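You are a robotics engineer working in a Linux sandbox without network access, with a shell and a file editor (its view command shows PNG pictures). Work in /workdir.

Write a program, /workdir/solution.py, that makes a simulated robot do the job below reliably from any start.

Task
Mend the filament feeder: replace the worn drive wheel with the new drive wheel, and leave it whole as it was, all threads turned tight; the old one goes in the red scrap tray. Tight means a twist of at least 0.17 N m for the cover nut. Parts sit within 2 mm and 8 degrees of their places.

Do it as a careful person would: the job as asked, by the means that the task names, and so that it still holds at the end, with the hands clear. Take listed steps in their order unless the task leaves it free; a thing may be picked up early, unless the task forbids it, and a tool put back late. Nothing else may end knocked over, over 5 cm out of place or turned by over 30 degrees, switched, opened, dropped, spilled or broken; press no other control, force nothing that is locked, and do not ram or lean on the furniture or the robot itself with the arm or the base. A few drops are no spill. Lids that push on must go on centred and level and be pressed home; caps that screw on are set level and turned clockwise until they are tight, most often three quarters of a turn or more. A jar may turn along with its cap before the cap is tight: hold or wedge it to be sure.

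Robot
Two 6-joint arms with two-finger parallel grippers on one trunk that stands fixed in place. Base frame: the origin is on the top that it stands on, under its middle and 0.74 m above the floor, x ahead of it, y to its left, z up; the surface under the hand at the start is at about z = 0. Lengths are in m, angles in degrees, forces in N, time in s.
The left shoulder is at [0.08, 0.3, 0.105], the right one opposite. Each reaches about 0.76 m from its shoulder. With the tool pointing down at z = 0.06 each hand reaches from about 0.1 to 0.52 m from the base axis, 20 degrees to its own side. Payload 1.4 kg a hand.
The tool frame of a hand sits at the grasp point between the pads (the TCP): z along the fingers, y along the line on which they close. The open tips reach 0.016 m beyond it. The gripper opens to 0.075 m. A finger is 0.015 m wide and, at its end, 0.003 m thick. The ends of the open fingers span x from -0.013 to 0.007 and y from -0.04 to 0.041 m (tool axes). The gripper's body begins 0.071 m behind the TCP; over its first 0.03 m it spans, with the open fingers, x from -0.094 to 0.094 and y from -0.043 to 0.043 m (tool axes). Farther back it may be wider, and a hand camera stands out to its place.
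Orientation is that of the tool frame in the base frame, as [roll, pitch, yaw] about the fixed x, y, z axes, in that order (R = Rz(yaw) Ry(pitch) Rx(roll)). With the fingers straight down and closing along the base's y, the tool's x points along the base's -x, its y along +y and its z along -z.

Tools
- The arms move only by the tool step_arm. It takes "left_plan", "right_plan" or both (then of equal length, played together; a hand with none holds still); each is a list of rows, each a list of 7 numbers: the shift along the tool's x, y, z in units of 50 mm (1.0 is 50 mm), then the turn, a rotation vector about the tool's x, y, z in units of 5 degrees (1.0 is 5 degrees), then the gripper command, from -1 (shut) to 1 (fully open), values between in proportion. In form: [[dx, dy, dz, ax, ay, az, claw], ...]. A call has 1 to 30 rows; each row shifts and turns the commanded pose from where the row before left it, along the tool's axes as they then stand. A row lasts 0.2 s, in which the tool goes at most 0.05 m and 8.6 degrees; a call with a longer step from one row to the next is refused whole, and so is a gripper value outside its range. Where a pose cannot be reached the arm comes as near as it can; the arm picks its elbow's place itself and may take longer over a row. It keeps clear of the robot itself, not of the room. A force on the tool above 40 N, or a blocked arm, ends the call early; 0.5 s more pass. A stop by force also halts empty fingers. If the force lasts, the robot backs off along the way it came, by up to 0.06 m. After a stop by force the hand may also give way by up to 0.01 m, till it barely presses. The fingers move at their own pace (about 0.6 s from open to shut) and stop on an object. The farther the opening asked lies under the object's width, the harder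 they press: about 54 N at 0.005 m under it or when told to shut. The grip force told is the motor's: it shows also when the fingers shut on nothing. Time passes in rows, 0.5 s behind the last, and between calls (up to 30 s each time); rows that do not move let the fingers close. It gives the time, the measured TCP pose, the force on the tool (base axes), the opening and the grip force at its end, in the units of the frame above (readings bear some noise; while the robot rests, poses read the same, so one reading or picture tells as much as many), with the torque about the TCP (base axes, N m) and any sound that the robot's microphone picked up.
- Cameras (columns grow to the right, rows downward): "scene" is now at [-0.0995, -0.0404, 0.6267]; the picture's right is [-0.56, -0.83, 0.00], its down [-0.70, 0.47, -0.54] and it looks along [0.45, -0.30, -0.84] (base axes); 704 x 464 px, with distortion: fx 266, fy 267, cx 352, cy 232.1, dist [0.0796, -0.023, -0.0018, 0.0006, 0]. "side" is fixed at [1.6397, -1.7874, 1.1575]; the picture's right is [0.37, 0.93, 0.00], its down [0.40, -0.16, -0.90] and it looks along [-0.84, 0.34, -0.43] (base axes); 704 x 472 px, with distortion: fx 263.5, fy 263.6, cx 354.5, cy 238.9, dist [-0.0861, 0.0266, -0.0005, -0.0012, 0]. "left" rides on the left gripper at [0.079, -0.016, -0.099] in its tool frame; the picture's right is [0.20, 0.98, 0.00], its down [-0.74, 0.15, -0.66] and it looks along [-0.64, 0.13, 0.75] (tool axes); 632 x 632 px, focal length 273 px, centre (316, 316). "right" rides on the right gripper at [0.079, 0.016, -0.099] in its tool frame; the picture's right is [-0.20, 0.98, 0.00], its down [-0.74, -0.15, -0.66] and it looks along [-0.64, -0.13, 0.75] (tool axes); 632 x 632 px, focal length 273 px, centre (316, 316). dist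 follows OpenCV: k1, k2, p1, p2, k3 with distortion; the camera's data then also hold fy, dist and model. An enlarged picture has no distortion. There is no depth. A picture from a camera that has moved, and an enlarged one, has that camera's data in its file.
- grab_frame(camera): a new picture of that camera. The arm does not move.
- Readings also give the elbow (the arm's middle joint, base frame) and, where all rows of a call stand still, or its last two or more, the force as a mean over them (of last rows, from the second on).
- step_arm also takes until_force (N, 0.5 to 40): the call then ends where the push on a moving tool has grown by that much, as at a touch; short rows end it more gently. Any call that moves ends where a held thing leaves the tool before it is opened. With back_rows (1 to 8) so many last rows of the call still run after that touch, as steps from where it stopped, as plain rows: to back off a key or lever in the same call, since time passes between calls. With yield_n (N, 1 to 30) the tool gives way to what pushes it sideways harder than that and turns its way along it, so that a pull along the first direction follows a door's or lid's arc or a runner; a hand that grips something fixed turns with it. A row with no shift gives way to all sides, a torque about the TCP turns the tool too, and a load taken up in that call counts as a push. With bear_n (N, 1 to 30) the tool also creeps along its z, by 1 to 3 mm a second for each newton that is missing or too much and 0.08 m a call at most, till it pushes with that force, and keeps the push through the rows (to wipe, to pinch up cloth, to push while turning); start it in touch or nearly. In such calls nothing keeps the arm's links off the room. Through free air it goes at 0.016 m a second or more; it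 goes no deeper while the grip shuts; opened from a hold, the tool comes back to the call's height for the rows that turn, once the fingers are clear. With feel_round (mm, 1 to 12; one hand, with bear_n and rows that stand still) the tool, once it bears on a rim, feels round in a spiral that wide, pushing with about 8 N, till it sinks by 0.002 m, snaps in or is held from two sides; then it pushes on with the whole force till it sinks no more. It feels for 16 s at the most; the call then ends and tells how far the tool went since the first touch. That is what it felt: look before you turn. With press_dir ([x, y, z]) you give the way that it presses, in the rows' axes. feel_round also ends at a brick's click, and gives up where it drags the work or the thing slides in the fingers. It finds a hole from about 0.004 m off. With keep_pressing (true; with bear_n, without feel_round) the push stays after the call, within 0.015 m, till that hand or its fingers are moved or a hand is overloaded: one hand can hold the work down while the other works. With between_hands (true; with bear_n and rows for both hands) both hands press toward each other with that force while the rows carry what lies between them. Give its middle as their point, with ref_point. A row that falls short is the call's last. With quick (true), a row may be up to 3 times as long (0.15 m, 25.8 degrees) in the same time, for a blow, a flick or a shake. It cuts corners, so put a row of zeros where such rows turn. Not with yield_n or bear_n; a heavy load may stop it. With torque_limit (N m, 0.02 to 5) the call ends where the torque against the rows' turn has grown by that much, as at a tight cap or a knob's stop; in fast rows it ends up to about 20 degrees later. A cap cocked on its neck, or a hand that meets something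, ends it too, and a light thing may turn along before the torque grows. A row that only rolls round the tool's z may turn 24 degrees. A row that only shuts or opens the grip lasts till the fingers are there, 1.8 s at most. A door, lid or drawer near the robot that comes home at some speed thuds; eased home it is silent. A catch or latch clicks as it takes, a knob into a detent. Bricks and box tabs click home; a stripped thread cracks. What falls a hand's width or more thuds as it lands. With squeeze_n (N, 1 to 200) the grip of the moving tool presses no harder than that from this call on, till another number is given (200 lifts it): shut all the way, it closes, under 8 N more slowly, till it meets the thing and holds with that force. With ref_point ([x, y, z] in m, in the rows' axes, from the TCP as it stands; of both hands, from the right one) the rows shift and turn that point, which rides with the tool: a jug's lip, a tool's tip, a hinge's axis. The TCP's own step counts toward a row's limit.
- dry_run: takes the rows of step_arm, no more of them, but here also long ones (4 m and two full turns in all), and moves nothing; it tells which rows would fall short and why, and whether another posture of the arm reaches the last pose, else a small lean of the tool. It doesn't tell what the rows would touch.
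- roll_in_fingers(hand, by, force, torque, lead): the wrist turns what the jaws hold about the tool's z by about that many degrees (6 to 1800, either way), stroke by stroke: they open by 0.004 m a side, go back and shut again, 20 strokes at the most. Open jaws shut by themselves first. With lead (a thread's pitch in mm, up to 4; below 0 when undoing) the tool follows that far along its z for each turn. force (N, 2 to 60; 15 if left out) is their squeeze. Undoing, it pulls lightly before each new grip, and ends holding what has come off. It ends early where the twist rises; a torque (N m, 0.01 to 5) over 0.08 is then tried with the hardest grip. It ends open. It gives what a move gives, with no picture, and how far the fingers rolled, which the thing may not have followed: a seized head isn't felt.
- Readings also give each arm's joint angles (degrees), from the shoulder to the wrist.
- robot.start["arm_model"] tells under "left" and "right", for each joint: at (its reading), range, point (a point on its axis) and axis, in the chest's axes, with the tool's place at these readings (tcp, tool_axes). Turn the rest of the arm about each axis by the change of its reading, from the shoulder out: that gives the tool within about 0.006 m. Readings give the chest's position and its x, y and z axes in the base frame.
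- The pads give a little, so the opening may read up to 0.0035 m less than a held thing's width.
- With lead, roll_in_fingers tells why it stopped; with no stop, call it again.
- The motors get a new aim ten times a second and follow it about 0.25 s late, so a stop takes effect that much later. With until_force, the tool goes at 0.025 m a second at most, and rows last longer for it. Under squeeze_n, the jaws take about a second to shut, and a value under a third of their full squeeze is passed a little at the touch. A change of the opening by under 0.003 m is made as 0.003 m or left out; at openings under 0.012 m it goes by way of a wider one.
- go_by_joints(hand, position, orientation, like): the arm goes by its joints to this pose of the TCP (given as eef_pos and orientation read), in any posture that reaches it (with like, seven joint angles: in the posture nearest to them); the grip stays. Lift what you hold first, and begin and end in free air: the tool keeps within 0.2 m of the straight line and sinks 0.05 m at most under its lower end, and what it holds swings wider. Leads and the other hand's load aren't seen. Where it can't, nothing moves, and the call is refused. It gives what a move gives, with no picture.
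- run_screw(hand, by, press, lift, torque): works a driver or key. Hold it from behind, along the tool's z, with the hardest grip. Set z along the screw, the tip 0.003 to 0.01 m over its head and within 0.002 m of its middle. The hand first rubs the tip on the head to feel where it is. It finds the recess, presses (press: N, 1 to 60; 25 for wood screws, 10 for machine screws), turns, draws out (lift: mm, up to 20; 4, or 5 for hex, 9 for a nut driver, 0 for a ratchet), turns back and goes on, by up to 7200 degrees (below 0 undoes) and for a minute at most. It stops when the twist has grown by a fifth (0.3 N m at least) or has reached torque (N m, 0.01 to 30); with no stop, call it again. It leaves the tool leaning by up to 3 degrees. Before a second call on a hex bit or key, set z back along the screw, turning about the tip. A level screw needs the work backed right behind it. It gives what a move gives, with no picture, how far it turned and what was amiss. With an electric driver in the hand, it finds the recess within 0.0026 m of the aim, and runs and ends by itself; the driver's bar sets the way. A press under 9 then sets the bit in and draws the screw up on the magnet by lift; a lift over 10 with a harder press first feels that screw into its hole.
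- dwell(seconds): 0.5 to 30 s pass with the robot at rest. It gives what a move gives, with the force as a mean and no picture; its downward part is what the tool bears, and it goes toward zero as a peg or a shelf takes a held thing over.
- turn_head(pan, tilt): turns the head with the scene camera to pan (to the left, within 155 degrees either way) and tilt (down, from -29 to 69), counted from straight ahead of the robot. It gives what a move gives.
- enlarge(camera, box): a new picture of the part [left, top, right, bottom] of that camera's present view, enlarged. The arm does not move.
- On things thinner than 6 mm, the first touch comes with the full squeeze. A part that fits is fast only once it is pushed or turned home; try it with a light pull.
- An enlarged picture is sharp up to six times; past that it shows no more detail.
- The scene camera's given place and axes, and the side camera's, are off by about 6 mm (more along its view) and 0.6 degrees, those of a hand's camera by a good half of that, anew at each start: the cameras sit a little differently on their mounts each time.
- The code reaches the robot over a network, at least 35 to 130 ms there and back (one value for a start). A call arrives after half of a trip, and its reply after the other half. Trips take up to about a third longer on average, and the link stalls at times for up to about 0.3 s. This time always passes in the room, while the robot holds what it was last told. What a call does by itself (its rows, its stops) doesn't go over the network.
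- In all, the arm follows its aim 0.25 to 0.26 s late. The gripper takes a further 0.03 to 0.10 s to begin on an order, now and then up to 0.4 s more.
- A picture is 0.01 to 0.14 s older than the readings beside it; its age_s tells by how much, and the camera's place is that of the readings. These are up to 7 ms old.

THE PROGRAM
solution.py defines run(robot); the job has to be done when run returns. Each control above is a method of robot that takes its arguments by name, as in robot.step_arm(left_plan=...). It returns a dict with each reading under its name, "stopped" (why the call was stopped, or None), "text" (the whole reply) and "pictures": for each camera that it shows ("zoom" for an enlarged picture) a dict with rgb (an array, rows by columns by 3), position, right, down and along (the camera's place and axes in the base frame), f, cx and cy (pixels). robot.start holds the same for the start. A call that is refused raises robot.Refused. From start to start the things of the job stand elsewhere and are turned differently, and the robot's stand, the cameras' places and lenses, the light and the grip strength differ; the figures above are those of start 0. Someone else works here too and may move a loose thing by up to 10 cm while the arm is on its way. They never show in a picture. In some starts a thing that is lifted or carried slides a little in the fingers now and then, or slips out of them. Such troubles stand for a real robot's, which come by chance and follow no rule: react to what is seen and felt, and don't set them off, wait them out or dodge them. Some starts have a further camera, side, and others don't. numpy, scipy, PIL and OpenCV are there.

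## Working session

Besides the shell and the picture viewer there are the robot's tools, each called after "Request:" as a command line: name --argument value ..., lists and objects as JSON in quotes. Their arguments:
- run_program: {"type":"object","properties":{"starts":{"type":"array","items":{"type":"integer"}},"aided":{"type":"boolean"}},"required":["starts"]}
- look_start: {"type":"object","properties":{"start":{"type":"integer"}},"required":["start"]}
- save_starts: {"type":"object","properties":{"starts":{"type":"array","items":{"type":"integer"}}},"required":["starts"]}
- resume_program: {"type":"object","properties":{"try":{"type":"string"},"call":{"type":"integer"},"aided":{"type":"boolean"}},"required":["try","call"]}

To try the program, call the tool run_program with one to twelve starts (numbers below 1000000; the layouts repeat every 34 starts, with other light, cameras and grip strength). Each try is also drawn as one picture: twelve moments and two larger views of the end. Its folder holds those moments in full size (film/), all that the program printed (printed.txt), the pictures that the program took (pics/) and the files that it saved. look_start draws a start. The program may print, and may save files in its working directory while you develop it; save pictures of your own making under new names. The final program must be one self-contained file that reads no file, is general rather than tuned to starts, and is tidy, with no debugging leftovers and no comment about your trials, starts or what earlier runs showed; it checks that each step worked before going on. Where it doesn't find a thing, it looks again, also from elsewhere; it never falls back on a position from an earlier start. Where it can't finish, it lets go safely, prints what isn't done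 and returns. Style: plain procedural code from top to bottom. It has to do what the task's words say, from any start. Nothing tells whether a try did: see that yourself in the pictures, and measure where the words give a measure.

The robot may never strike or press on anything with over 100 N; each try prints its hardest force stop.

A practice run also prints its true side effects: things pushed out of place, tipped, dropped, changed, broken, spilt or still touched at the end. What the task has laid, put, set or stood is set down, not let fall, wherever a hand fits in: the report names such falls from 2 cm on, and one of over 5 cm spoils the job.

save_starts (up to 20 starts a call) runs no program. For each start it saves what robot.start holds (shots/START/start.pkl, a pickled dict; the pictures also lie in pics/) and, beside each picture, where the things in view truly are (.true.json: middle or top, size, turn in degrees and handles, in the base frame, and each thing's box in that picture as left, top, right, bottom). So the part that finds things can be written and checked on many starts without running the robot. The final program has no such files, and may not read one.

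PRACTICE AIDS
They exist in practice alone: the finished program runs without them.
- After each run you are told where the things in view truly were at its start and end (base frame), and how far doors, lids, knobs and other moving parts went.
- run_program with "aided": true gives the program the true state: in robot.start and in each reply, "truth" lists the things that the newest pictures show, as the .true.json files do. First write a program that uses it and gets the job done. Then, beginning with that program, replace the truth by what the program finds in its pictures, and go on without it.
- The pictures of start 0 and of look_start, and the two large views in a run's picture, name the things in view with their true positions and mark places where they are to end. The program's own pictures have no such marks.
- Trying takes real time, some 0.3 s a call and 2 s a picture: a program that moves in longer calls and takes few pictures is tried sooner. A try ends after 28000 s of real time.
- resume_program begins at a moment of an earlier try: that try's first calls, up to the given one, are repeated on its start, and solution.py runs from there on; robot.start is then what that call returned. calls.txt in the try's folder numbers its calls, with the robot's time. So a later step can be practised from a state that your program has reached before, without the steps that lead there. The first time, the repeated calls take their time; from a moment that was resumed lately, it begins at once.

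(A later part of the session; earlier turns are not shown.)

Request:
run_program --starts '[85,161,91,92,94,95,96,97,104,107,114,122]'

```text
start 85: the program ran to its end; ended at 1452 s after 647 calls; force stops 0; side effects: none; picture: runs/042_start85/film.png
truly, at the start (base frame, m): new drive wheel middle [0.342, -0.368, 0.009], turned -70.0 degrees; feeder cover middle [0.304, -0.242, 0.074], turned -51.0 degrees; cover nut middle [0.333, -0.278, 0.085], turned -51.0 degrees; feed knob middle [0.304, -0.242, 0.089], turned -51.0 degrees; red scrap tray top [0.481, -0.425, 0.003], turned -66.0 degrees; red scrap tray middle [0.481, -0.425, 0.015], turned -66.0 degrees; masking tape middle [0.267, 0.398, 0.013], turned -51.0 degrees; leaflet middle [0.537, -0.037, 0.133], turned -53.0 degrees
truly, at the end (base frame, m): worn drive wheel middle [0.48, -0.428, 0.013], turned -73.0 degrees; red scrap tray top [0.481, -0.425, 0.003], turned -66.0 degrees; masking tape middle [0.267, 0.398, 0.013], turned -51.0 degrees; red scrap tray middle [0.481, -0.425, 0.015], turned -66.0 degrees; leaflet middle [0.537, -0.037, 0.133], turned -53.0 degrees
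The feeder is mended and the worn wheel is in the scrap tray.

start 161: the program ran to its end; ended at 1501 s after 740 calls; force stops 0; side effects: none; picture: runs/042_start161/film.png
truly, at the start (base frame, m): feeder cover middle [0.168, 0.206, 0.074], turned -100.0 degrees; notepad middle [0.432, -0.317, 0.004], turned -12.0 degrees; leaflet middle [0.492, 0.27, 0.133], turned -109.0 degrees; red scrap tray middle [0.208, 0.034, 0.015], turned -76.0 degrees; pen pot middle [0.402, -0.637, 0.049], turned -100.0 degrees
truly, at the end (base frame, m): feeder cover middle [0.168, 0.206, 0.074], turned -100.0 degrees; worn drive wheel middle [0.21, 0.031, 0.013], turned -75.0 degrees; red scrap tray top [0.208, 0.034, 0.003], turned -76.0 degrees; notepad middle [0.432, -0.317, 0.004], turned -12.0 degrees; leaflet middle [0.492, 0.27, 0.133], turned -109.0 degrees; pen pot middle [0.402, -0.637, 0.049], turned -100.0 degrees; red scrap tray middle [0.208, 0.034, 0.015], turned -76.0 degrees
The feeder is mended and the worn wheel is in the scrap tray.

start 91: the program ran to its end; ended at 1675 s after 762 calls; force stops 0; side effects: none; picture: runs/042_start91/film.png
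truly, at the start (base frame, m): new drive wheel middle [0.166, 0.189, 0.009], turned 130.0 degrees; feeder cover middle [0.279, 0.253, 0.074], turned -124.0 degrees; cover nut middle [0.304, 0.292, 0.085], turned -124.0 degrees; cover nut middle [0.253, 0.215, 0.085], turned -124.0 degrees; feed knob middle [0.279, 0.253, 0.089], turned -124.0 degrees; red scrap tray top [0.178, 0.018, 0.003], turned -122.0 degrees; notepad middle [0.309, -0.332, 0.004], turned -36.0 degrees; leaflet middle [0.51, 0.137, 0.133], turned -122.0 degrees; red scrap tray middle [0.178, 0.018, 0.015], turned -122.0 degrees
truly, at the end (base frame, m): feeder cover middle [0.279, 0.254, 0.074], turned -124.0 degrees; cover nut middle [0.304, 0.292, 0.085], turned -150.0 degrees; cover nut middle [0.253, 0.215, 0.085], turned 74.0 degrees; feed knob middle [0.279, 0.253, 0.089], turned -123.0 degrees; worn drive wheel middle [0.178, 0.012, 0.013], turned 56.0 degrees; red scrap tray top [0.178, 0.018, 0.003], turned -122.0 degrees; notepad middle [0.309, -0.332, 0.004], turned -36.0 degrees; red scrap tray middle [0.178, 0.018, 0.015], turned -122.0 degrees; leaflet middle [0.51, 0.137, 0.133], turned -122.0 degrees
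The feeder is mended and the worn wheel is in the scrap tray.

start 92: the program ran to its end; ended at 1446 s after 664 calls; force stops 1, the hardest at 40 N; side effects: none; picture: runs/042_start92/film.png
truly, at the start (base frame, m): new drive wheel middle [0.332, -0.174, 0.009], turned -138.0 degrees; feeder cover middle [0.36, -0.289, 0.074], turned 140.0 degrees; cover nut middle [0.395, -0.319, 0.085], turned 140.0 degrees; cover nut middle [0.325, -0.26, 0.085], turned 140.0 degrees; feed knob middle [0.36, -0.289, 0.089], turned 140.0 degrees; red scrap tray top [0.185, -0.172, 0.003], turned 146.0 degrees; red scrap tray middle [0.185, -0.172, 0.015], turned 146.0 degrees; leaflet middle [0.232, -0.564, 0.133], turned 128.0 degrees
truly, at the end (base frame, m): new drive wheel middle [0.36, -0.289, 0.051], turned 80.0 degrees; feeder cover middle [0.359, -0.289, 0.074], turned 140.0 degrees; cover nut middle [0.395, -0.319, 0.085], turned -123.0 degrees; cover nut middle [0.325, -0.26, 0.085], turned 67.0 degrees; feed knob middle [0.36, -0.289, 0.089], turned 140.0 degrees; worn drive wheel middle [0.181, -0.172, 0.013], turned 136.0 degrees; red scrap tray top [0.185, -0.172, 0.003], turned 146.0 degrees; leaflet middle [0.232, -0.564, 0.133], turned 128.0 degrees; red scrap tray middle [0.185, -0.172, 0.015], turned 146.0 degrees
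The feeder is mended and the worn wheel is in the scrap tray.

start 94: the program ran to its end; ended at 1611 s after 692 calls; force stops 0; side effects: none; picture: runs/042_start94/film.png
truly, at the start (base frame, m): new drive wheel middle [0.125, 0.104, 0.009], turned -104.0 degrees; feeder cover middle [0.25, 0.135, 0.074], turned -128.0 degrees; cover nut middle [0.278, 0.171, 0.085], turned -128.0 degrees; cover nut middle [0.222, 0.099, 0.085], turned -128.0 degrees; feed knob middle [0.25, 0.135, 0.089], turned -128.0 degrees; red scrap tray top [0.205, -0.07, 0.003], turned -119.0 degrees; notepad middle [0.237, -0.451, 0.004], turned -40.0 degrees; red scrap tray middle [0.205, -0.07, 0.015], turned -119.0 degrees; leaflet middle [0.562, 0.039, 0.133], turned -118.0 degrees
truly, at the end (base frame, m): feeder cover middle [0.249, 0.135, 0.074], turned -128.0 degrees; cover nut middle [0.278, 0.171, 0.085], turned 13.0 degrees; cover nut middle [0.222, 0.099, 0.085], turned 8.0 degrees; feed knob middle [0.25, 0.135, 0.089], turned -128.0 degrees; worn drive wheel middle [0.204, -0.07, 0.013], turned 60.0 degrees; red scrap tray top [0.205, -0.07, 0.003], turned -119.0 degrees; notepad middle [0.237, -0.451, 0.004], turned -40.0 degrees; red scrap tray middle [0.205, -0.07, 0.015], turned -119.0 degrees; leaflet middle [0.562, 0.039, 0.133], turned -118.0 degrees
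The feeder is mended and the worn wheel is in the scrap tray.

start 95: the program ran to its end; ended at 1414 s after 646 calls; force stops 0; side effects: none; picture: runs/042_start95/film.png
truly, at the start (base frame, m): new drive wheel middle [0.217, -0.163, 0.009], turned 8.0 degrees; feeder cover middle [0.284, -0.137, 0.074], turned -77.0 degrees; cover nut middle [0.273, -0.092, 0.085], turned -77.0 degrees; cover nut middle [0.294, -0.181, 0.085], turned -77.0 degrees; feed knob middle [0.284, -0.137, 0.089], turned -77.0 degrees; worn drive wheel middle [0.284, -0.137, 0.051], turned -77.0 degrees; red scrap tray top [0.33, -0.285, 0.003], turned -171.0 degrees; red scrap tray middle [0.33, -0.285, 0.015], turned -171.0 degrees; masking tape middle [0.529, 0.456, 0.013], turned -77.0 degrees; leaflet middle [0.589, -0.032, 0.133], turned -78.0 degrees; notepad middle [0.733, -0.513, 0.004], turned 11.0 degrees
truly, at the end (base frame, m): new drive wheel middle [0.284, -0.136, 0.051], turned 103.0 degrees; feeder cover middle [0.284, -0.137, 0.074], turned -77.0 degrees; cover nut middle [0.273, -0.092, 0.085], turned 37.0 degrees; cover nut middle [0.294, -0.181, 0.085], turned -118.0 degrees; feed knob middle [0.284, -0.137, 0.089], turned -77.0 degrees; worn drive wheel middle [0.331, -0.288, 0.013], turned -167.0 degrees; red scrap tray top [0.33, -0.285, 0.003], turned -171.0 degrees; masking tape middle [0.529, 0.456, 0.013], turned -77.0 degrees; red scrap tray middle [0.33, -0.285, 0.015], turned -171.0 degrees; leaflet middle [0.589, -0.032, 0.133], turned -78.0 degrees
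The feeder is mended and the worn wheel is in the scrap tray.

start 96: the program ran to its end; ended at 1495 s after 654 calls; force stops 0; side effects: none; picture: runs/042_start96/film.png
truly, at the start (base frame, m): new drive wheel middle [0.378, -0.205, 0.009], turned 30.0 degrees; feeder cover middle [0.318, -0.247, 0.074], turned -51.0 degrees; cover nut middle [0.289, -0.211, 0.085], turned -51.0 degrees; cover nut middle [0.348, -0.282, 0.085], turned -51.0 degrees; feed knob middle [0.318, -0.247, 0.089], turned -51.0 degrees; red scrap tray top [0.237, -0.417, 0.003], turned 169.0 degrees; masking tape middle [0.278, 0.393, 0.013], turned -51.0 degrees; leaflet middle [0.527, -0.146, 0.133], turned -47.0 degrees; red scrap tray middle [0.237, -0.417, 0.015], turned 169.0 degrees
truly, at the end (base frame, m): new drive wheel middle [0.318, -0.247, 0.051], turned -106.0 degrees; feeder cover middle [0.319, -0.247, 0.074], turned -51.0 degrees; cover nut middle [0.289, -0.211, 0.085], turned 92.0 degrees; cover nut middle [0.348, -0.282, 0.085], turned -94.0 degrees; feed knob middle [0.318, -0.247, 0.089], turned -51.0 degrees; worn drive wheel middle [0.236, -0.416, 0.013], turned -13.0 degrees; red scrap tray top [0.237, -0.417, 0.003], turned 169.0 degrees; masking tape middle [0.278, 0.393, 0.013], turned -51.0 degrees; red scrap tray middle [0.237, -0.417, 0.015], turned 169.0 degrees; leaflet middle [0.527, -0.146, 0.133], turned -47.0 degrees
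The feeder is mended and the worn wheel is in the scrap tray.

start 97: the program ran to its end; ended at 1442 s after 628 calls; force stops 0; side effects: none; picture: runs/042_start97/film.png
truly, at the start (base frame, m): new drive wheel middle [0.255, -0.307, 0.009], turned -83.0 degrees; feeder cover middle [0.299, -0.204, 0.074], turned -57.0 degrees; cover nut middle [0.274, -0.166, 0.085], turned -57.0 degrees; cover nut middle [0.324, -0.243, 0.085], turned -57.0 degrees; feed knob middle [0.299, -0.204, 0.089], turned -57.0 degrees; red scrap tray top [0.46, -0.369, 0.003], turned -66.0 degrees; red scrap tray middle [0.46, -0.369, 0.015], turned -66.0 degrees; masking tape middle [0.329, 0.436, 0.013], turned -57.0 degrees; leaflet middle [0.61, -0.083, 0.133], turned -50.0 degrees
truly, at the end (base frame, m): new drive wheel middle [0.299, -0.204, 0.051], turned -57.0 degrees; feeder cover middle [0.299, -0.204, 0.074], turned -57.0 degrees; cover nut middle [0.274, -0.166, 0.085], turned 87.0 degrees; cover nut middle [0.324, -0.243, 0.085], turned 78.0 degrees; feed knob middle [0.299, -0.204, 0.089], turned -57.0 degrees; worn drive wheel middle [0.461, -0.373, 0.013], turned -66.0 degrees; red scrap tray top [0.46, -0.369, 0.003], turned -66.0 degrees; masking tape middle [0.329, 0.436, 0.013], turned -57.0 degrees; red scrap tray middle [0.46, -0.369, 0.015], turned -66.0 degrees; leaflet middle [0.61, -0.083, 0.133], turned -50.0 degrees
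The feeder is mended and the worn wheel is in the scrap tray.

start 104: the program ran to its end; ended at 1516 s after 708 calls; force stops 0; side effects: none; picture: runs/042_start104/film.png
truly, at the start (base frame, m): new drive wheel middle [0.297, -0.226, 0.009], turned -136.0 degrees; feeder cover middle [0.295, -0.07, 0.074], turned -7.0 degrees; cover nut middle [0.249, -0.065, 0.085], turned -7.0 degrees; cover nut middle [0.34, -0.076, 0.085], turned -7.0 degrees; feed knob middle [0.295, -0.07, 0.089], turned -7.0 degrees; red scrap tray top [0.579, -0.163, 0.003], turned -69.0 degrees; leaflet middle [0.334, 0.096, 0.133], turned -7.0 degrees; red scrap tray middle [0.579, -0.163, 0.015], turned -69.0 degrees; notepad middle [0.802, 0.222, 0.004], turned 81.0 degrees
truly, at the end (base frame, m): feeder cover middle [0.295, -0.071, 0.074], turned -7.0 degrees; cover nut middle [0.249, -0.065, 0.085], turned 107.0 degrees; cover nut middle [0.34, -0.076, 0.085], turned 79.0 degrees; feed knob middle [0.295, -0.07, 0.089], turned -7.0 degrees; worn drive wheel middle [0.549, -0.14, 0.013], turned 114.0 degrees; red scrap tray top [0.572, -0.169, 0.003], turned -68.0 degrees; leaflet middle [0.339, 0.077, 0.133], turned -7.0 degrees; red scrap tray middle [0.572, -0.169, 0.015], turned -68.0 degrees; notepad middle [0.802, 0.222, 0.004], turned 81.0 degrees
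The feeder is mended and the worn wheel is in the scrap tray.

start 107: the program ran to its end; ended at 1498 s after 710 calls; force stops 0; side effects: none; picture: runs/042_start107/film.png
truly, at the start (base frame, m): new drive wheel middle [0.48, -0.178, 0.009], turned -28.0 degrees; feeder cover middle [0.368, -0.195, 0.074], turned 148.0 degrees; cover nut middle [0.407, -0.219, 0.085], turned 148.0 degrees; cover nut middle [0.329, -0.171, 0.085], turned 148.0 degrees; feed knob middle [0.368, -0.195, 0.089], turned 148.0 degrees; worn drive wheel middle [0.368, -0.195, 0.051], turned 148.0 degrees; red scrap tray top [0.238, -0.079, 0.003], turned -51.0 degrees; leaflet middle [0.313, -0.495, 0.133], turned 157.0 degrees; red scrap tray middle [0.238, -0.079, 0.015], turned -51.0 degrees
truly, at the end (base frame, m): new drive wheel middle [0.368, -0.195, 0.051], turned -90.0 degrees; feeder cover middle [0.367, -0.195, 0.074], turned 148.0 degrees; cover nut middle [0.407, -0.219, 0.085], turned -128.0 degrees; cover nut middle [0.329, -0.171, 0.085], turned -109.0 degrees; feed knob middle [0.368, -0.195, 0.089], turned 148.0 degrees; worn drive wheel middle [0.238, -0.079, 0.013], turned -51.0 degrees; red scrap tray top [0.238, -0.079, 0.003], turned -51.0 degrees; leaflet middle [0.313, -0.495, 0.133], turned 157.0 degrees; red scrap tray middle [0.238, -0.079, 0.015], turned -51.0 degrees
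The feeder is mended and the worn wheel is in the scrap tray.

start 114: the program ran to its end; ended at 1491 s after 656 calls; force stops 0; side effects: none; picture: runs/042_start114/film.png
truly, at the start (base frame, m): new drive wheel middle [0.167, -0.193, 0.009], turned -29.0 degrees; feeder cover middle [0.278, -0.126, 0.074], turned -36.0 degrees; cover nut middle [0.241, -0.098, 0.085], turned -36.0 degrees; cover nut middle [0.316, -0.153, 0.085], turned -36.0 degrees; feed knob middle [0.278, -0.126, 0.089], turned -36.0 degrees; red scrap tray top [0.371, -0.311, 0.003], turned 176.0 degrees; red scrap tray middle [0.371, -0.311, 0.015], turned 176.0 degrees; leaflet middle [0.348, 0.029, 0.133], turned -27.0 degrees; masking tape middle [0.08, 0.484, 0.013], turned -36.0 degrees
truly, at the end (base frame, m): feeder cover middle [0.279, -0.125, 0.074], turned -36.0 degrees; cover nut middle [0.241, -0.098, 0.085], turned 69.0 degrees; cover nut middle [0.316, -0.153, 0.085], turned -172.0 degrees; feed knob middle [0.278, -0.126, 0.089], turned -36.0 degrees; worn drive wheel middle [0.372, -0.311, 0.013], turned -2.0 degrees; red scrap tray top [0.371, -0.311, 0.003], turned 176.0 degrees; leaflet middle [0.348, 0.029, 0.133], turned -27.0 degrees; red scrap tray middle [0.371, -0.311, 0.015], turned 176.0 degrees; masking tape middle [0.08, 0.484, 0.013], turned -36.0 degrees
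The feeder is mended and the worn wheel is in the scrap tray.

start 122: the program ran to its end; ended at 1551 s after 758 calls; force stops 0; side effects: none; picture: runs/042_start122/film.png
truly, at the start (base frame, m): new drive wheel middle [0.234, -0.211, 0.009], turned 52.0 degrees; feeder cover middle [0.373, -0.256, 0.074], turned -37.0 degrees; cover nut middle [0.336, -0.228, 0.085], turned -37.0 degrees; cover nut middle [0.41, -0.283, 0.085], turned -37.0 degrees; feed knob middle [0.373, -0.256, 0.089], turned -37.0 degrees; red scrap tray top [0.549, -0.318, 0.003], turned -36.0 degrees; red scrap tray middle [0.549, -0.318, 0.015], turned -36.0 degrees; masking tape middle [0.178, 0.355, 0.013], turned -37.0 degrees; leaflet middle [0.368, -0.031, 0.133], turned -39.0 degrees
truly, at the end (base frame, m): new drive wheel middle [0.373, -0.256, 0.051], turned -34.0 degrees; feeder cover middle [0.372, -0.256, 0.074], turned -37.0 degrees; cover nut middle [0.336, -0.228, 0.085], turned 13.0 degrees; cover nut middle [0.41, -0.283, 0.085], turned 33.0 degrees; feed knob middle [0.373, -0.256, 0.089], turned -37.0 degrees; worn drive wheel middle [0.544, -0.325, 0.013], turned -116.0 degrees; red scrap tray top [0.549, -0.318, 0.003], turned -36.0 degrees; masking tape middle [0.178, 0.355, 0.013], turned -37.0 degrees; leaflet middle [0.368, -0.031, 0.133], turned -39.0 degrees; red scrap tray middle [0.549, -0.318, 0.015], turned -36.0 degrees
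The feeder is mended and the worn wheel is in the scrap tray.
```

```bash
cd /workdir && cat build.sh && wc -l vis.py arm.py scene.py calib.py see.py find.py plan.py task.py main.py harness.py && ./s.sh 42
```

```text
#!/bin/bash
cd /workdir; cat vis.py arm.py scene.py calib.py see.py find.py plan.py task.py main.py harness.py ${1:-exp0.py} > solution.py; python3 -m py_compile solution.py; python3 -m pyflakes solution.py 2>/dev/null | grep -v "redefinition"; true
  183 vis.py
  171 arm.py
   49 scene.py
   40 calib.py
  135 see.py
  189 find.py
  166 plan.py
  399 task.py
   43 main.py
  111 harness.py
 1486 total
== 042_start104: The feeder is mended and the worn wheel is in the scrap tray.
[42] FOUND new wheel [-20 155 6] tilt 2
[708] END 1515 0
== 042_start107: The feeder is mended and the worn wheel is in the scrap tray.
[45] FOUND new wheel [-86 -74 8] tilt 0
[710] END 1497 0
== 042_start114: The feeder is mended and the worn wheel is in the scrap tray.
[33] FOUND new wheel [49 119 8] tilt 0
[656] END 1490 0
== 042_start122: The feeder is mended and the worn wheel is in the scrap tray.
[29] FOUND new wheel [137 46 8] tilt 0
[618] T cover nut does not go on [131 16 6] tilt 0
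[758] END 1551 0
== 042_start161: The feeder is mended and the worn wheel is in the scrap tray.
[39] FOUND new wheel [-157 54 9] tilt 2
[740] END 1500 0
== 042_start85: The feeder is mended and the worn wheel is in the scrap tray.
[28] FOUND new wheel [-122 48 9] tilt 0
[647] END 1452 0
== 042_start91: The feeder is mended and the worn wheel is in the scrap tray.
[36] FOUND new wheel [-117 57 9] tilt 0
[294] STOPPED step_arm stopped in row 15 (left hand): the held thing left the tool; 
[294] T worn wheel left the fingers [0 -0 102] tilt 0
[348] T fingers missed the new wheel [0 0 61] tilt 0
[391] STOPPED step_arm stopped in row 11 (left hand): the held thing left the tool; 
[391] T cover left the fingers [-3 -18 109] tilt 0
[401] FOUND cover [-10 -79 2] tilt 1
[412] STOPPED step_arm stopped in row 14 (left hand): the held thing left the tool; 
[412] T cover left the fingers [-0 -2 86] tilt 0
[422] FOUND cover [-14 -125 3] tilt 0
[762] END 1675 0
== 042_start92: The feeder is mended and the worn wheel is in the scrap tray.
[27] FOUND new wheel [93 -71 6] tilt 2
[273] STOPPED step_arm stopped in row 1 (right hand): the force on the tool passed its limit at 40 N ; 
[273] T hand could not get where it was sent [0 -0 64] tilt 0
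[664] END 1445 0
== 042_start94: The feeder is mended and the worn wheel is in the scrap tray.
[39] FOUND new wheel [-101 76 9] tilt 0
[413] T cover nut is not where it was [-167 41 8] tilt 0
[420] FOUND cover nut [-104 90 6] tilt 0
[692] END 1610 0
== 042_start95: The feeder is mended and the worn wheel is in the scrap tray.
[27] FOUND new wheel [-10 71 8] tilt 0
[646] END 1413 0
== 042_start96: The feeder is mended and the worn wheel is in the scrap tray.
[28] FOUND new wheel [-7 -71 9] tilt 0
[654] END 1495 0
== 042_start97: The feeder is mended and the worn wheel is in the scrap tray.
[27] FOUND new wheel [-63 94 7] tilt 0
[628] END 1442 0
```

```bash
cd /workdir && cat vis.py arm.py
```

```text
import numpy as np, cv2
from scipy.spatial.transform import Rotation as Rot

def frame(R=None, t=(0, 0, 0)):
    T = np.eye(4)
    if R is not None:
        T[:3, :3] = R
    T[:3, 3] = t
    return T
def turn(v):
    return cv2.Rodrigues(np.radians(np.asarray(v, float)))[0]
def turn_of(R):
    return Rot.from_matrix(R[:3, :3]).as_rotvec(degrees=True)
def flat(x, y, z=0.0, yaw=0.0):
    return frame(turn([0, 0, yaw]), (x, y, z))
inv = np.linalg.inv
def carry(T, X):
    return np.asarray(X, float) @ T[:3, :3].T + T[:3, 3]
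def camera_pose(p):
    U, _, V = np.linalg.svd(np.c_[p['right'], p['down'], p['along']])
    return frame(U @ V, np.asarray(p['position']) * 1000)
def pixels(p, X):
    z = np.maximum(X[..., 2], 5.0)
    return np.stack([p['f'] * X[..., 0] / z + p['cx'] - .5, p['f'] * X[..., 1] / z + p['cy'] - .5], -1)
def slab(hx, hy, cut, z0, z1, bevel=0.0, at=(0, 0)):
    out = []
    for b, z in ((bevel, z0), (0, z0 + bevel), (0, z1 - bevel), (bevel, z1)):
        for sx in (1, -1):
            for sy in (1, -1):
                out += [(at[0] + sx * (hx - b), at[1] + sy * (hy - cut - .41 * b), z), (at[0] + sx * (hx - cut - .41 * b), at[1] + sy * (hy - b), z)]
    return np.array(out, float)
def drum(r, z0, z1, bevel=0.0, at=(0, 0), n=48):
    a = np.arange(n) * 2 * np.pi / n
    return np.vstack([np.c_[at[0] + (r - b) * np.cos(a), at[1] + (r - b) * np.sin(a), np.full(n, z)]
                      for b, z in ((bevel, z0), (0, z0 + bevel), (0, z1 - bevel), (bevel, z1))])
RIM = 144
def rim(r, z, lobes=0, depth=0.0, at=(0, 0)):
    a = np.arange(RIM) * 2 * np.pi / RIM
    r = r - depth * np.abs(np.sin(a * lobes / 2)) ** 1.6
    return np.c_[at[0] + r * np.cos(a), at[1] + r * np.sin(a), np.full(RIM, z)]
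def ramp(x, a, b):
    return np.clip((x - a) / (b - a), 0, 1)
def likeness(rgb, colour):
    r, g, b = np.moveaxis(np.asarray(rgb, np.float32), -1, 0)
    top = np.maximum(np.maximum(r, g), b) + 6
    warm, hue = (r - b) / top, (g - b) / np.maximum(r - b, 1)
    if colour == 'orange':
        return ramp(warm, .25, .45) * ramp(hue, .13, .24) * ramp(hue, .62, .52)
    if colour == 'red':
        return ramp(warm, .2, .4) * ramp(hue, .24, .13)
    if colour == 'brass':
        return ramp(warm, .12, .35) * ramp(hue, .5, .6)
    if colour == 'blue':
        return ramp((b - g) / top, .2, .32)
    if colour == 'dark':
        return ramp(np.abs(warm), .35, .15) * ramp(top, 150, 90)
    if colour == 'grey':
        return ramp(np.abs(warm), .3, .1)
    if colour == 'bench':
        return ramp(warm, -.06, -.12) * ramp((b - g) / top, .24, .17)
    if colour == 'paper':
        return ramp(warm, -.06, 0) * ramp(warm, .3, .2) * ramp(top, 70, 110)
    if colour == 'vivid':
        return ramp(np.abs(warm), .35, .55)
    return np.full(r.shape, .6)
def outline(p, X, spacing=5.0):
    """Points along the outline of a convex body (camera axes), with outward normals in the picture."""
    uv = pixels(p, X)
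    i = np.arange(RIM) if len(X) == RIM else cv2.convexHull(uv.astype(np.float32), returnPoints=False)[:, 0]
    j = np.roll(i, -1)
    side = uv[j] - uv[i]
    length = np.linalg.norm(side, axis=1) + 1e-9
    ends = np.cumsum(length)
    s = np.arange(spacing / 2, ends[-1], max(spacing, ends[-1] / 1500))
    k = np.searchsorted(ends, s)
    w = 1 - (ends[k] - s) / length[k]
    za, zb = np.maximum(X[i[k], 2], 5), np.maximum(X[j[k], 2], 5)
    w = (w * za / (w * za + (1 - w) * zb))[:, None]
    P = X[i[k]] * (1 - w) + X[j[k]] * w
    n = np.c_[side[k, 1], -side[k, 0]] / length[k, None]
    n *= np.sign(np.sum(n * (pixels(p, P) - uv[i].mean(0)), 1))[:, None]
    return P, n
def paint(mask, p, X, grow):
    hull = cv2.convexHull(np.clip(pixels(p, X), -2e4, 2e4).round().astype(np.int32))
    cv2.fillConvexPoly(mask, hull, 1)
    if grow: cv2.polylines(mask, [hull], True, 1, int(2 * grow + 1))
def visible(p, T, bodies, hidden, spacing=5.0):
    """Bodies come nearest first, as (corners, colour); those without a colour only hide others."""
    mask = hidden.copy()
    H, W = mask.shape
    out = []
    for b, (X, colour) in enumerate(bodies):
        X = carry(T, X)
        if colour:
            P, n = outline(p, X, spacing)
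            uv = pixels(p, P).round().astype(int)
            ok = (uv.min(1) > 4) & (uv[:, 0] < W - 5) & (uv[:, 1] < H - 5) & (P[:, 2] > 20)
            ok[ok] = mask[uv[ok, 1], uv[ok, 0]] == 0
            if ok.any():
                out.append((P[ok], n[ok], colour, b))
        paint(mask, p, X, 3)
    return out
def edge_scores(p, P, n, colour, reach):
    d = np.arange(-reach - 4, reach + 5, dtype=np.float32)
    g = pixels(p, P)[:, None] + n[:, None] * d[None, :, None]
    along = np.c_[-n[:, 1], n[:, 0]][:, None]
    line = np.mean([cv2.remap(p['soft'], (g + k * along).astype(np.float32), None, cv2.INTER_LINEAR, borderMode=cv2.BORDER_REPLICATE)
                    for k in (-1.5, 0, 1.5)], 0)
    step = np.linalg.norm(line[:, 2:] - line[:, :-2], axis=2)
    a, b, c = step[:, 2:-4], step[:, 3:-3], step[:, 4:-2]
    like = likeness(line, colour)
    inside, outside = like[:, 1:-7], like[:, 7:-1]
    if colour == 'dark':
        outside = outside * ramp(line[:, 7:-1].sum(2) / (line[:, 1:-7].sum(2) + 9), 1.6, 1)
    level = b / (np.linalg.norm(line[:, 4:-4], axis=2) + 40)
    score = level / (level + .1) * (.1 + inside) * (1.15 - outside) * ((b >= a) & (b > c)) * (b > 4)
    return score, d[4:-4] + np.clip(.5 * (a - c) / np.minimum(a - 2 * b + c, -1e-6), -.5, .5)
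def find_edges(p, P, n, colour, reach):
    score, d = edge_scores(p, P, n, colour, reach)
    k = (score * np.exp(-.5 * (d / (reach * .8)) ** 2)).argmax(1)
    r = np.arange(len(k))
    return d[r, k], score[r, k]
def shifted(T, centre, x):
    return T @ frame(t=centre + x[:3]) @ frame(turn(x[3:])) @ frame(t=-np.asarray(centre, float))
def search(p, T0, bodies, hidden, centre, loose, reach):
    """A wide, rough search round the pose T0 for the place where most of the outline lies on edges."""
    seen = visible(p, T0, bodies, hidden, 7)
    if not seen:
        return T0
    P, n = (np.vstack([s[k] for s in seen]) for k in (0, 1))
    score = np.vstack([edge_scores(p, *s[:3], reach)[0] for s in seen]).astype(np.float32)
    score[:, [0, -1]] = 0
    J = jacobian(p, P, n, carry(T0, centre)) @ np.kron(np.eye(2), T0[:3, :3]) * loose
    rng = np.random.default_rng(0)
    best = np.zeros((1, 6))
    last = 1e3
    for width in np.geomspace(max(reach / 5, 2), 1.5, 7):
        field = np.max([np.roll(np.pad(score, ((0, 0), (40, 40))), k, 1) * np.exp(-.5 * (k / width) ** 2)
                        for k in range(-int(2 * width), int(2 * width) + 1)], 0)
        root = np.linalg.cholesky(inv(np.eye(6) + J.T @ J / len(J) * 3 / last ** 2))
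        x = np.vstack([best, best[rng.integers(len(best), size=2500)] + rng.normal(size=(2500, 6)) @ root.T])
        k = np.clip(np.rint(x @ J.T).astype(int) + reach + 40, 0, field.shape[1] - 1)
        value = field[np.arange(len(J)), k].mean(1) - .002 * (x ** 2).sum(1)
        best, last = x[np.argsort(-value)[:30]], width
    return shifted(T0, centre, best[0] * loose)
def jacobian(p, P, n, centre):
    z = P[:, 2]
    G = p['f'] / z[:, None] * np.c_[n, -(n[:, 0] * P[:, 0] + n[:, 1] * P[:, 1]) / z]
    return np.c_[G, np.radians(np.cross(P - centre, G))]
def fit(p, T0, bodies, hidden, centre, loose, reaches=(16, 8, 4, 3), first=None):
    """Moves the pose T0 (thing in camera) till the outlines lie on edges. loose: spread of the guess in the thing's axes."""
    T = T0.copy() if first is None else first
    D = inv(T0) @ T
    x = np.r_[carry(D, centre) - centre, turn_of(D)]
    prior = np.diag(1 / np.asarray(loose, float) ** 2)
    B = np.kron(np.eye(2), T0[:3, :3])
    for reach in reaches:
        seen = visible(p, T, bodies, hidden)
        if not seen:
            return T0, dict(share=0, count=0)
        P, n = (np.vstack([s[k] for s in seen]) for k in (0, 1))
        off, score = np.hstack([find_edges(p, *s[:3], reach) for s in seen])
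        J = jacobian(p, P, n, carry(T, centre)) @ B
        dx = np.zeros(6)
        for scale in np.geomspace(reach * .7, max(.7, reach * .15), 8):
            w = np.minimum(score, .5) / (1 + ((off - J @ dx) / scale) ** 2) ** 2
            H = J.T @ (J * w[:, None]) + prior
            dx = np.linalg.solve(H, J.T @ (w * off) - prior @ x)
        x += dx
        T = shifted(T0, centre, x)
    miss = off - J @ dx
    good = (np.abs(miss) < np.maximum(1.5, .2 * p['f'] / P[:, 2])) & (score > .08)
    body = np.hstack([np.full(len(s[0]), s[3]) for s in seen])
    return T, dict(share=good.mean(), count=good.sum(), good=good, miss=miss, score=score, body=body, n=n, uv=pixels(p, P) + n * off[:, None], spread=np.sqrt(np.diag(inv(H))), x=x, H=H - prior)
def fingers(width):
    shape = ((16.2, -3.5, 4.8, .15, 2), (14.7, -7.1, 6.3, .15, 2.8), (-13, -29.3, 6.3, .4, 7.9), (-66, -74, 7, 1, 30))
    rings = [[[(x, s * (width / 2 + y), z) for x, y in ((x0, gap), (x1, gap), (x1, thick), (x0, thick / 2))]
              for z, x0, x1, gap, thick in shape] for s in (1, -1)]
    palm = [(x, y, z) for x in (-75, 12) for y in (-55, 55) for z in (-64, -160)]
    return [np.array(X, float) for X in [palm] + [r[2] + r[3] for r in rings] + [r[0] + r[1] + r[2] for r in rings]]
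def soften(p):
    p['soft'] = cv2.GaussianBlur(p['rgb'].astype(np.float32), (0, 0), .8)
    return p
import contextlib
import itertools
from types import SimpleNamespace

S = SimpleNamespace()
class Trouble(Exception):
    """A step went wrong and may be tried again."""
class Hopeless(Exception):
    """The job cannot be finished."""
JOINTS = [0, 1, 3, 4, 5, 6]
LAG_UP = np.array([.35, .95, .70, .60, .62, .50])
LAG_DOWN = np.array([.35, 1.10, 1.00, .65, .62, .50])
PLAY = np.array([.17, .08, .08, .15, .12, .25])
MOUNT = np.array([3.5, 3, 3.5, .4, .4, .4])

def chain(q):
    """Tool pose for the joint angles q, and its motion (mm, degrees) for a degree of each joint."""
    T, axes, points = np.eye(4), [], []
    for a, p, d in zip(S.axes, S.points, q - S.zero):
        axes.append(T[:3, :3] @ a)
        points.append(carry(T, p))
        R = turn(a * d)
        T = T @ frame(R, p - R @ p)
    T = T @ S.tool0
    return T, np.vstack([np.radians(np.cross(axes, T[:3, 3] - np.array(points))).T, np.array(axes).T])
def gap(T, goal):
    return np.r_[goal[:3, 3] - T[:3, 3], turn_of(goal[:3, :3] @ T[:3, :3].T)]
def angles(goal, q, low=-999, high=999):
    """Joint angles for a pose; where a joint meets its limit, the place is kept and the tool leans."""
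    weight = np.array([1, 1, 1, .1, .1, .1])
    for _ in range(40):
        T, J = chain(q)
        e, J = gap(T, goal) * weight, J * weight[:, None]
        while True:
            d = np.linalg.solve(J.T @ J + 1e-6 * np.eye(6), J.T @ e)
            held = (q <= low) & (d < 0) | (q >= high) & (d > 0)
            if not held.any():
                break
            J[:, held.argmax()] = 0
        if np.abs(d).max() < 1e-3:
            break
        q = np.clip(q + d * min(1, 20 / np.abs(d).max()), low, high)
    return q
def tool_of(reply, hand):
    return frame(Rot.from_euler('xyz', reply[hand + '_orientation'], degrees=True).as_matrix(), np.array(reply[hand + '_eef_pos']) * 1000)
def take_arm(hand):
    start = S.start
    m = start['arm_model'][hand]
    chest = frame(np.array(start['chest axes']).T, np.array(start['chest position']) * 1000)
    S.hand = hand
    S.axes = np.array(m['axis'])[JOINTS] @ chest[:3, :3].T
    S.axes /= np.linalg.norm(S.axes, axis=1)[:, None]
    S.points = carry(chest, np.array(m['point'])[JOINTS] * 1000)
    S.zero, S.range = np.array(m['at'])[JOINTS], np.array(m['range'])[JOINTS]
    S.tool0 = chest @ frame(Rot.from_matrix(np.array(m['tool_axes']).T).as_matrix(), np.array(m['tcp']) * 1000)
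    S.bias, S.play, S.lead = np.zeros(6), np.zeros(6), np.zeros(6)
    S.opening = 75.0
    S.mount0 = S.mount = inv(camera_pose(start['pictures'][hand])) @ tool_of(start, hand)
    note(S.reply)
def note(reply):
    h = S.hand
    S.reply = reply
    S.q = angles(tool_of(reply, h), np.array(reply[h + '_joint angles'])[JOINTS])
    S.width = reply[h + '_grip_width'] * 1000
    S.force = np.array(reply[h + '_contact_force'])
    S.torque = np.array(reply[h + '_wrist_torque'])
    S.heard += str(reply.get('heard', ''))
    return reply
def hand_pose(q=None):
    return chain((S.q if q is None else q) + S.bias + S.play)[0]
def posture(goal):
    """Motor angles for a true pose."""
    out = carry(goal, (-44, 0, -200)) - S.points[0]
    bearing = np.degrees(np.arctan2(out[1], out[0]))
    q = np.array([bearing * S.axes[0, 2], 25, 90, 65, 90, wrap(yaw_of(goal) - bearing - 180) * S.axes[5, 2]])
    off = S.bias + S.play
    return angles(goal, q, off + (-999, -999, 26, -999, -999, -999), off + (999, 999, 999, S.range[3, 1] - 1, 999, 999)) - off
def upright(point, yaw):
    """The pose with the fingers straight down and the tool's x (the camera's side) at this yaw."""
    return frame(turn([0, 0, yaw]) @ np.diag([1.0, -1, -1]), point)
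def yaw_of(T):
    return np.degrees(np.arctan2(T[1, 0], T[0, 0]))
def wrap(a, period=360):
    return (a + period / 2) % period - period / 2
def rows_between(a, b):
    """As few rows as will take the tool from the joint angles a to b."""
    for n in itertools.count(2):
        poses = [chain(q)[0] for q in np.linspace(a, b, n)]
        rows = np.array([(*D[:3, 3] / 50, *turn_of(D) / 5, S.opening / 37.5 - 1) for D in inv(poses[:-1]) @ poses[1:]])
        if np.linalg.norm(rows[:, :3], axis=1).max() < .9 and np.linalg.norm(rows[:, 3:6], axis=1).max() < 1.6:
            return rows.round(6).tolist()
def send(aims, **how):
    """Runs the motors' aims through these joint angles. S.lead is how far the aim is ahead of the joints."""
    hand, aims = S.hand, [S.q + S.lead, *np.clip(aims, S.range[:, 0] + .2, S.range[:, 1] - .2)]
    rows = [row for a, b in zip(aims, aims[1:]) for row in rows_between(a, b)]
    for k in range(0, len(rows), 30):
        reply = note(S.robot.step_arm(**{hand + '_plan': rows[k:k + 30]}, **how))
        short = 'out of reach' in reply['text']
        if short:
            with contextlib.suppress(S.robot.Refused):
                note(S.robot.go_by_joints(hand=hand, position=reply[hand + '_eef_pos'], orientation=reply[hand + '_orientation'],
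                                          like=reply[hand + '_joint angles']))
        if short or reply['stopped']:
            break
    S.lead = np.zeros(6) if short or reply['stopped'] else aims[-1] - S.q
    if S.held and S.opening == 0 and S.width < span_of(S.held) - 5:
        part, S.held = S.held, None
        part.pose, part.state = hand_pose() @ part.grasp, 'lost'
        raise Trouble(f'the {part.name} left the fingers')
    if reply['stopped'] or short and np.abs(aims[-1] - S.q).max() > 6:
        S.shunned.append(hand_pose(aims[-1]))
        raise Trouble('the hand could not get where it was sent')
def lag(step):
    return np.where(step > 0, LAG_UP, -LAG_DOWN) * ramp(np.abs(step), .02, .08)
def relearn(moved):
    sure = .5 * ramp(np.abs(moved), .1, .5)
    S.lead = np.clip((1 - sure) * S.lead + sure * lag(moved), -1.5 * LAG_DOWN, 1.5 * LAG_UP)
def travel(*goals, pace=20.0, swing=6.5):
    """Straight lines through the poses, with the joints' friction allowed for."""
    path = [S.q]
    for goal in goals:
        a, b = path[-1], posture(goal)
        A, B = hand_pose(a), hand_pose(b)
        n = int(max(np.linalg.norm(gap(A, B)[:3]) / pace, (abs(b - a)[0] + abs(b - a)[5] + abs(np.sum((b - a)[1:4]))) / swing)) + 1
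        for w in np.arange(1, n + 1) / n:
            q = a + w * (b - a)
            path.append(posture(frame(hand_pose(q)[:3, :3], A[:3, 3] + w * (B - A)[:3, 3])))
    aims = [b + lag(b - a) for a, b in zip(path, path[1:])]
    send([S.q + lag(path[1] - S.q) * .8] + aims + aims[-1:])
def settle(goal, tolerance, point=(0, 0, 10), tries=8):
    """Small corrections by as few joints as will do, till a point of the tool is where the goal puts it."""
    tolerance = np.asarray(tolerance, float)[[0, 0, 1, 2, 2, 3]]
    offset = frame(t=point)
    goal = hand_pose(posture(goal)) @ offset
    for k in range(tries + 1):
        T, J = chain(S.q + S.bias + S.play)
        J[:3] += np.radians(np.cross(J[3:].T, T[:3, :3] @ point)).T
        e, J = gap(T @ offset, goal) / tolerance, J / tolerance[:, None]
        if max(np.hypot(*e[:2]), np.hypot(*e[3:5]), abs(e[2]), abs(e[5])) < 1:
            return True
        if k == tries or np.linalg.norm(S.force) > 18:
            return False
        options = []
        for use in itertools.product((0, 1), repeat=6):
            step = np.linalg.solve((J * use).T @ (J * use) + .02 * np.eye(6), (J * use).T @ e)
            left = e - J @ step
            options.append((8 * np.sum(np.maximum(np.abs(left) - .5, 0)) + left @ left + .012 * np.sum((J * use) ** 2), step))
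        step = min(options[1:], key=lambda o: o[0])[1]
        before = S.q
        lead = np.where((step * S.lead > 0) & (np.abs(S.lead) > .8 * np.abs(lag(step))), S.lead, .8 * lag(step))
        send([S.q + step + lead] * 2)
        relearn(S.q - before)
def relax():
    """Puts the motors' aims where the joints are, so that the hand no longer pushes."""
    send([S.q] * 2)
def grip(opening, **how):
    S.opening = opening
    send([S.q + S.lead], **how)
def spin(point, by, rise=0.0, swing=6.5):
    """Turns the upright tool about a point; above zero is clockwise, seen from above."""
    n, yaw = int(abs(by) / 40) + 1, yaw_of(hand_pose())
    travel(*[upright(np.add(point, (0, 0, rise * w)), yaw - by * w) for w in np.arange(1, n + 1) / n], swing=swing)
def room_to_turn(point, way, limit=110):
    """How far the upright tool can turn about a point, clockwise (way 1) or back (way -1)."""
    yaw = yaw_of(hand_pose())
    for by in range(0, 300, 5):
        if -posture(upright(point, yaw - way * (by + 5)))[5] * way * S.axes[5, 2] > limit:
            break
    return by
def raised(T, by):
    return flat(0, 0, by) @ T
```

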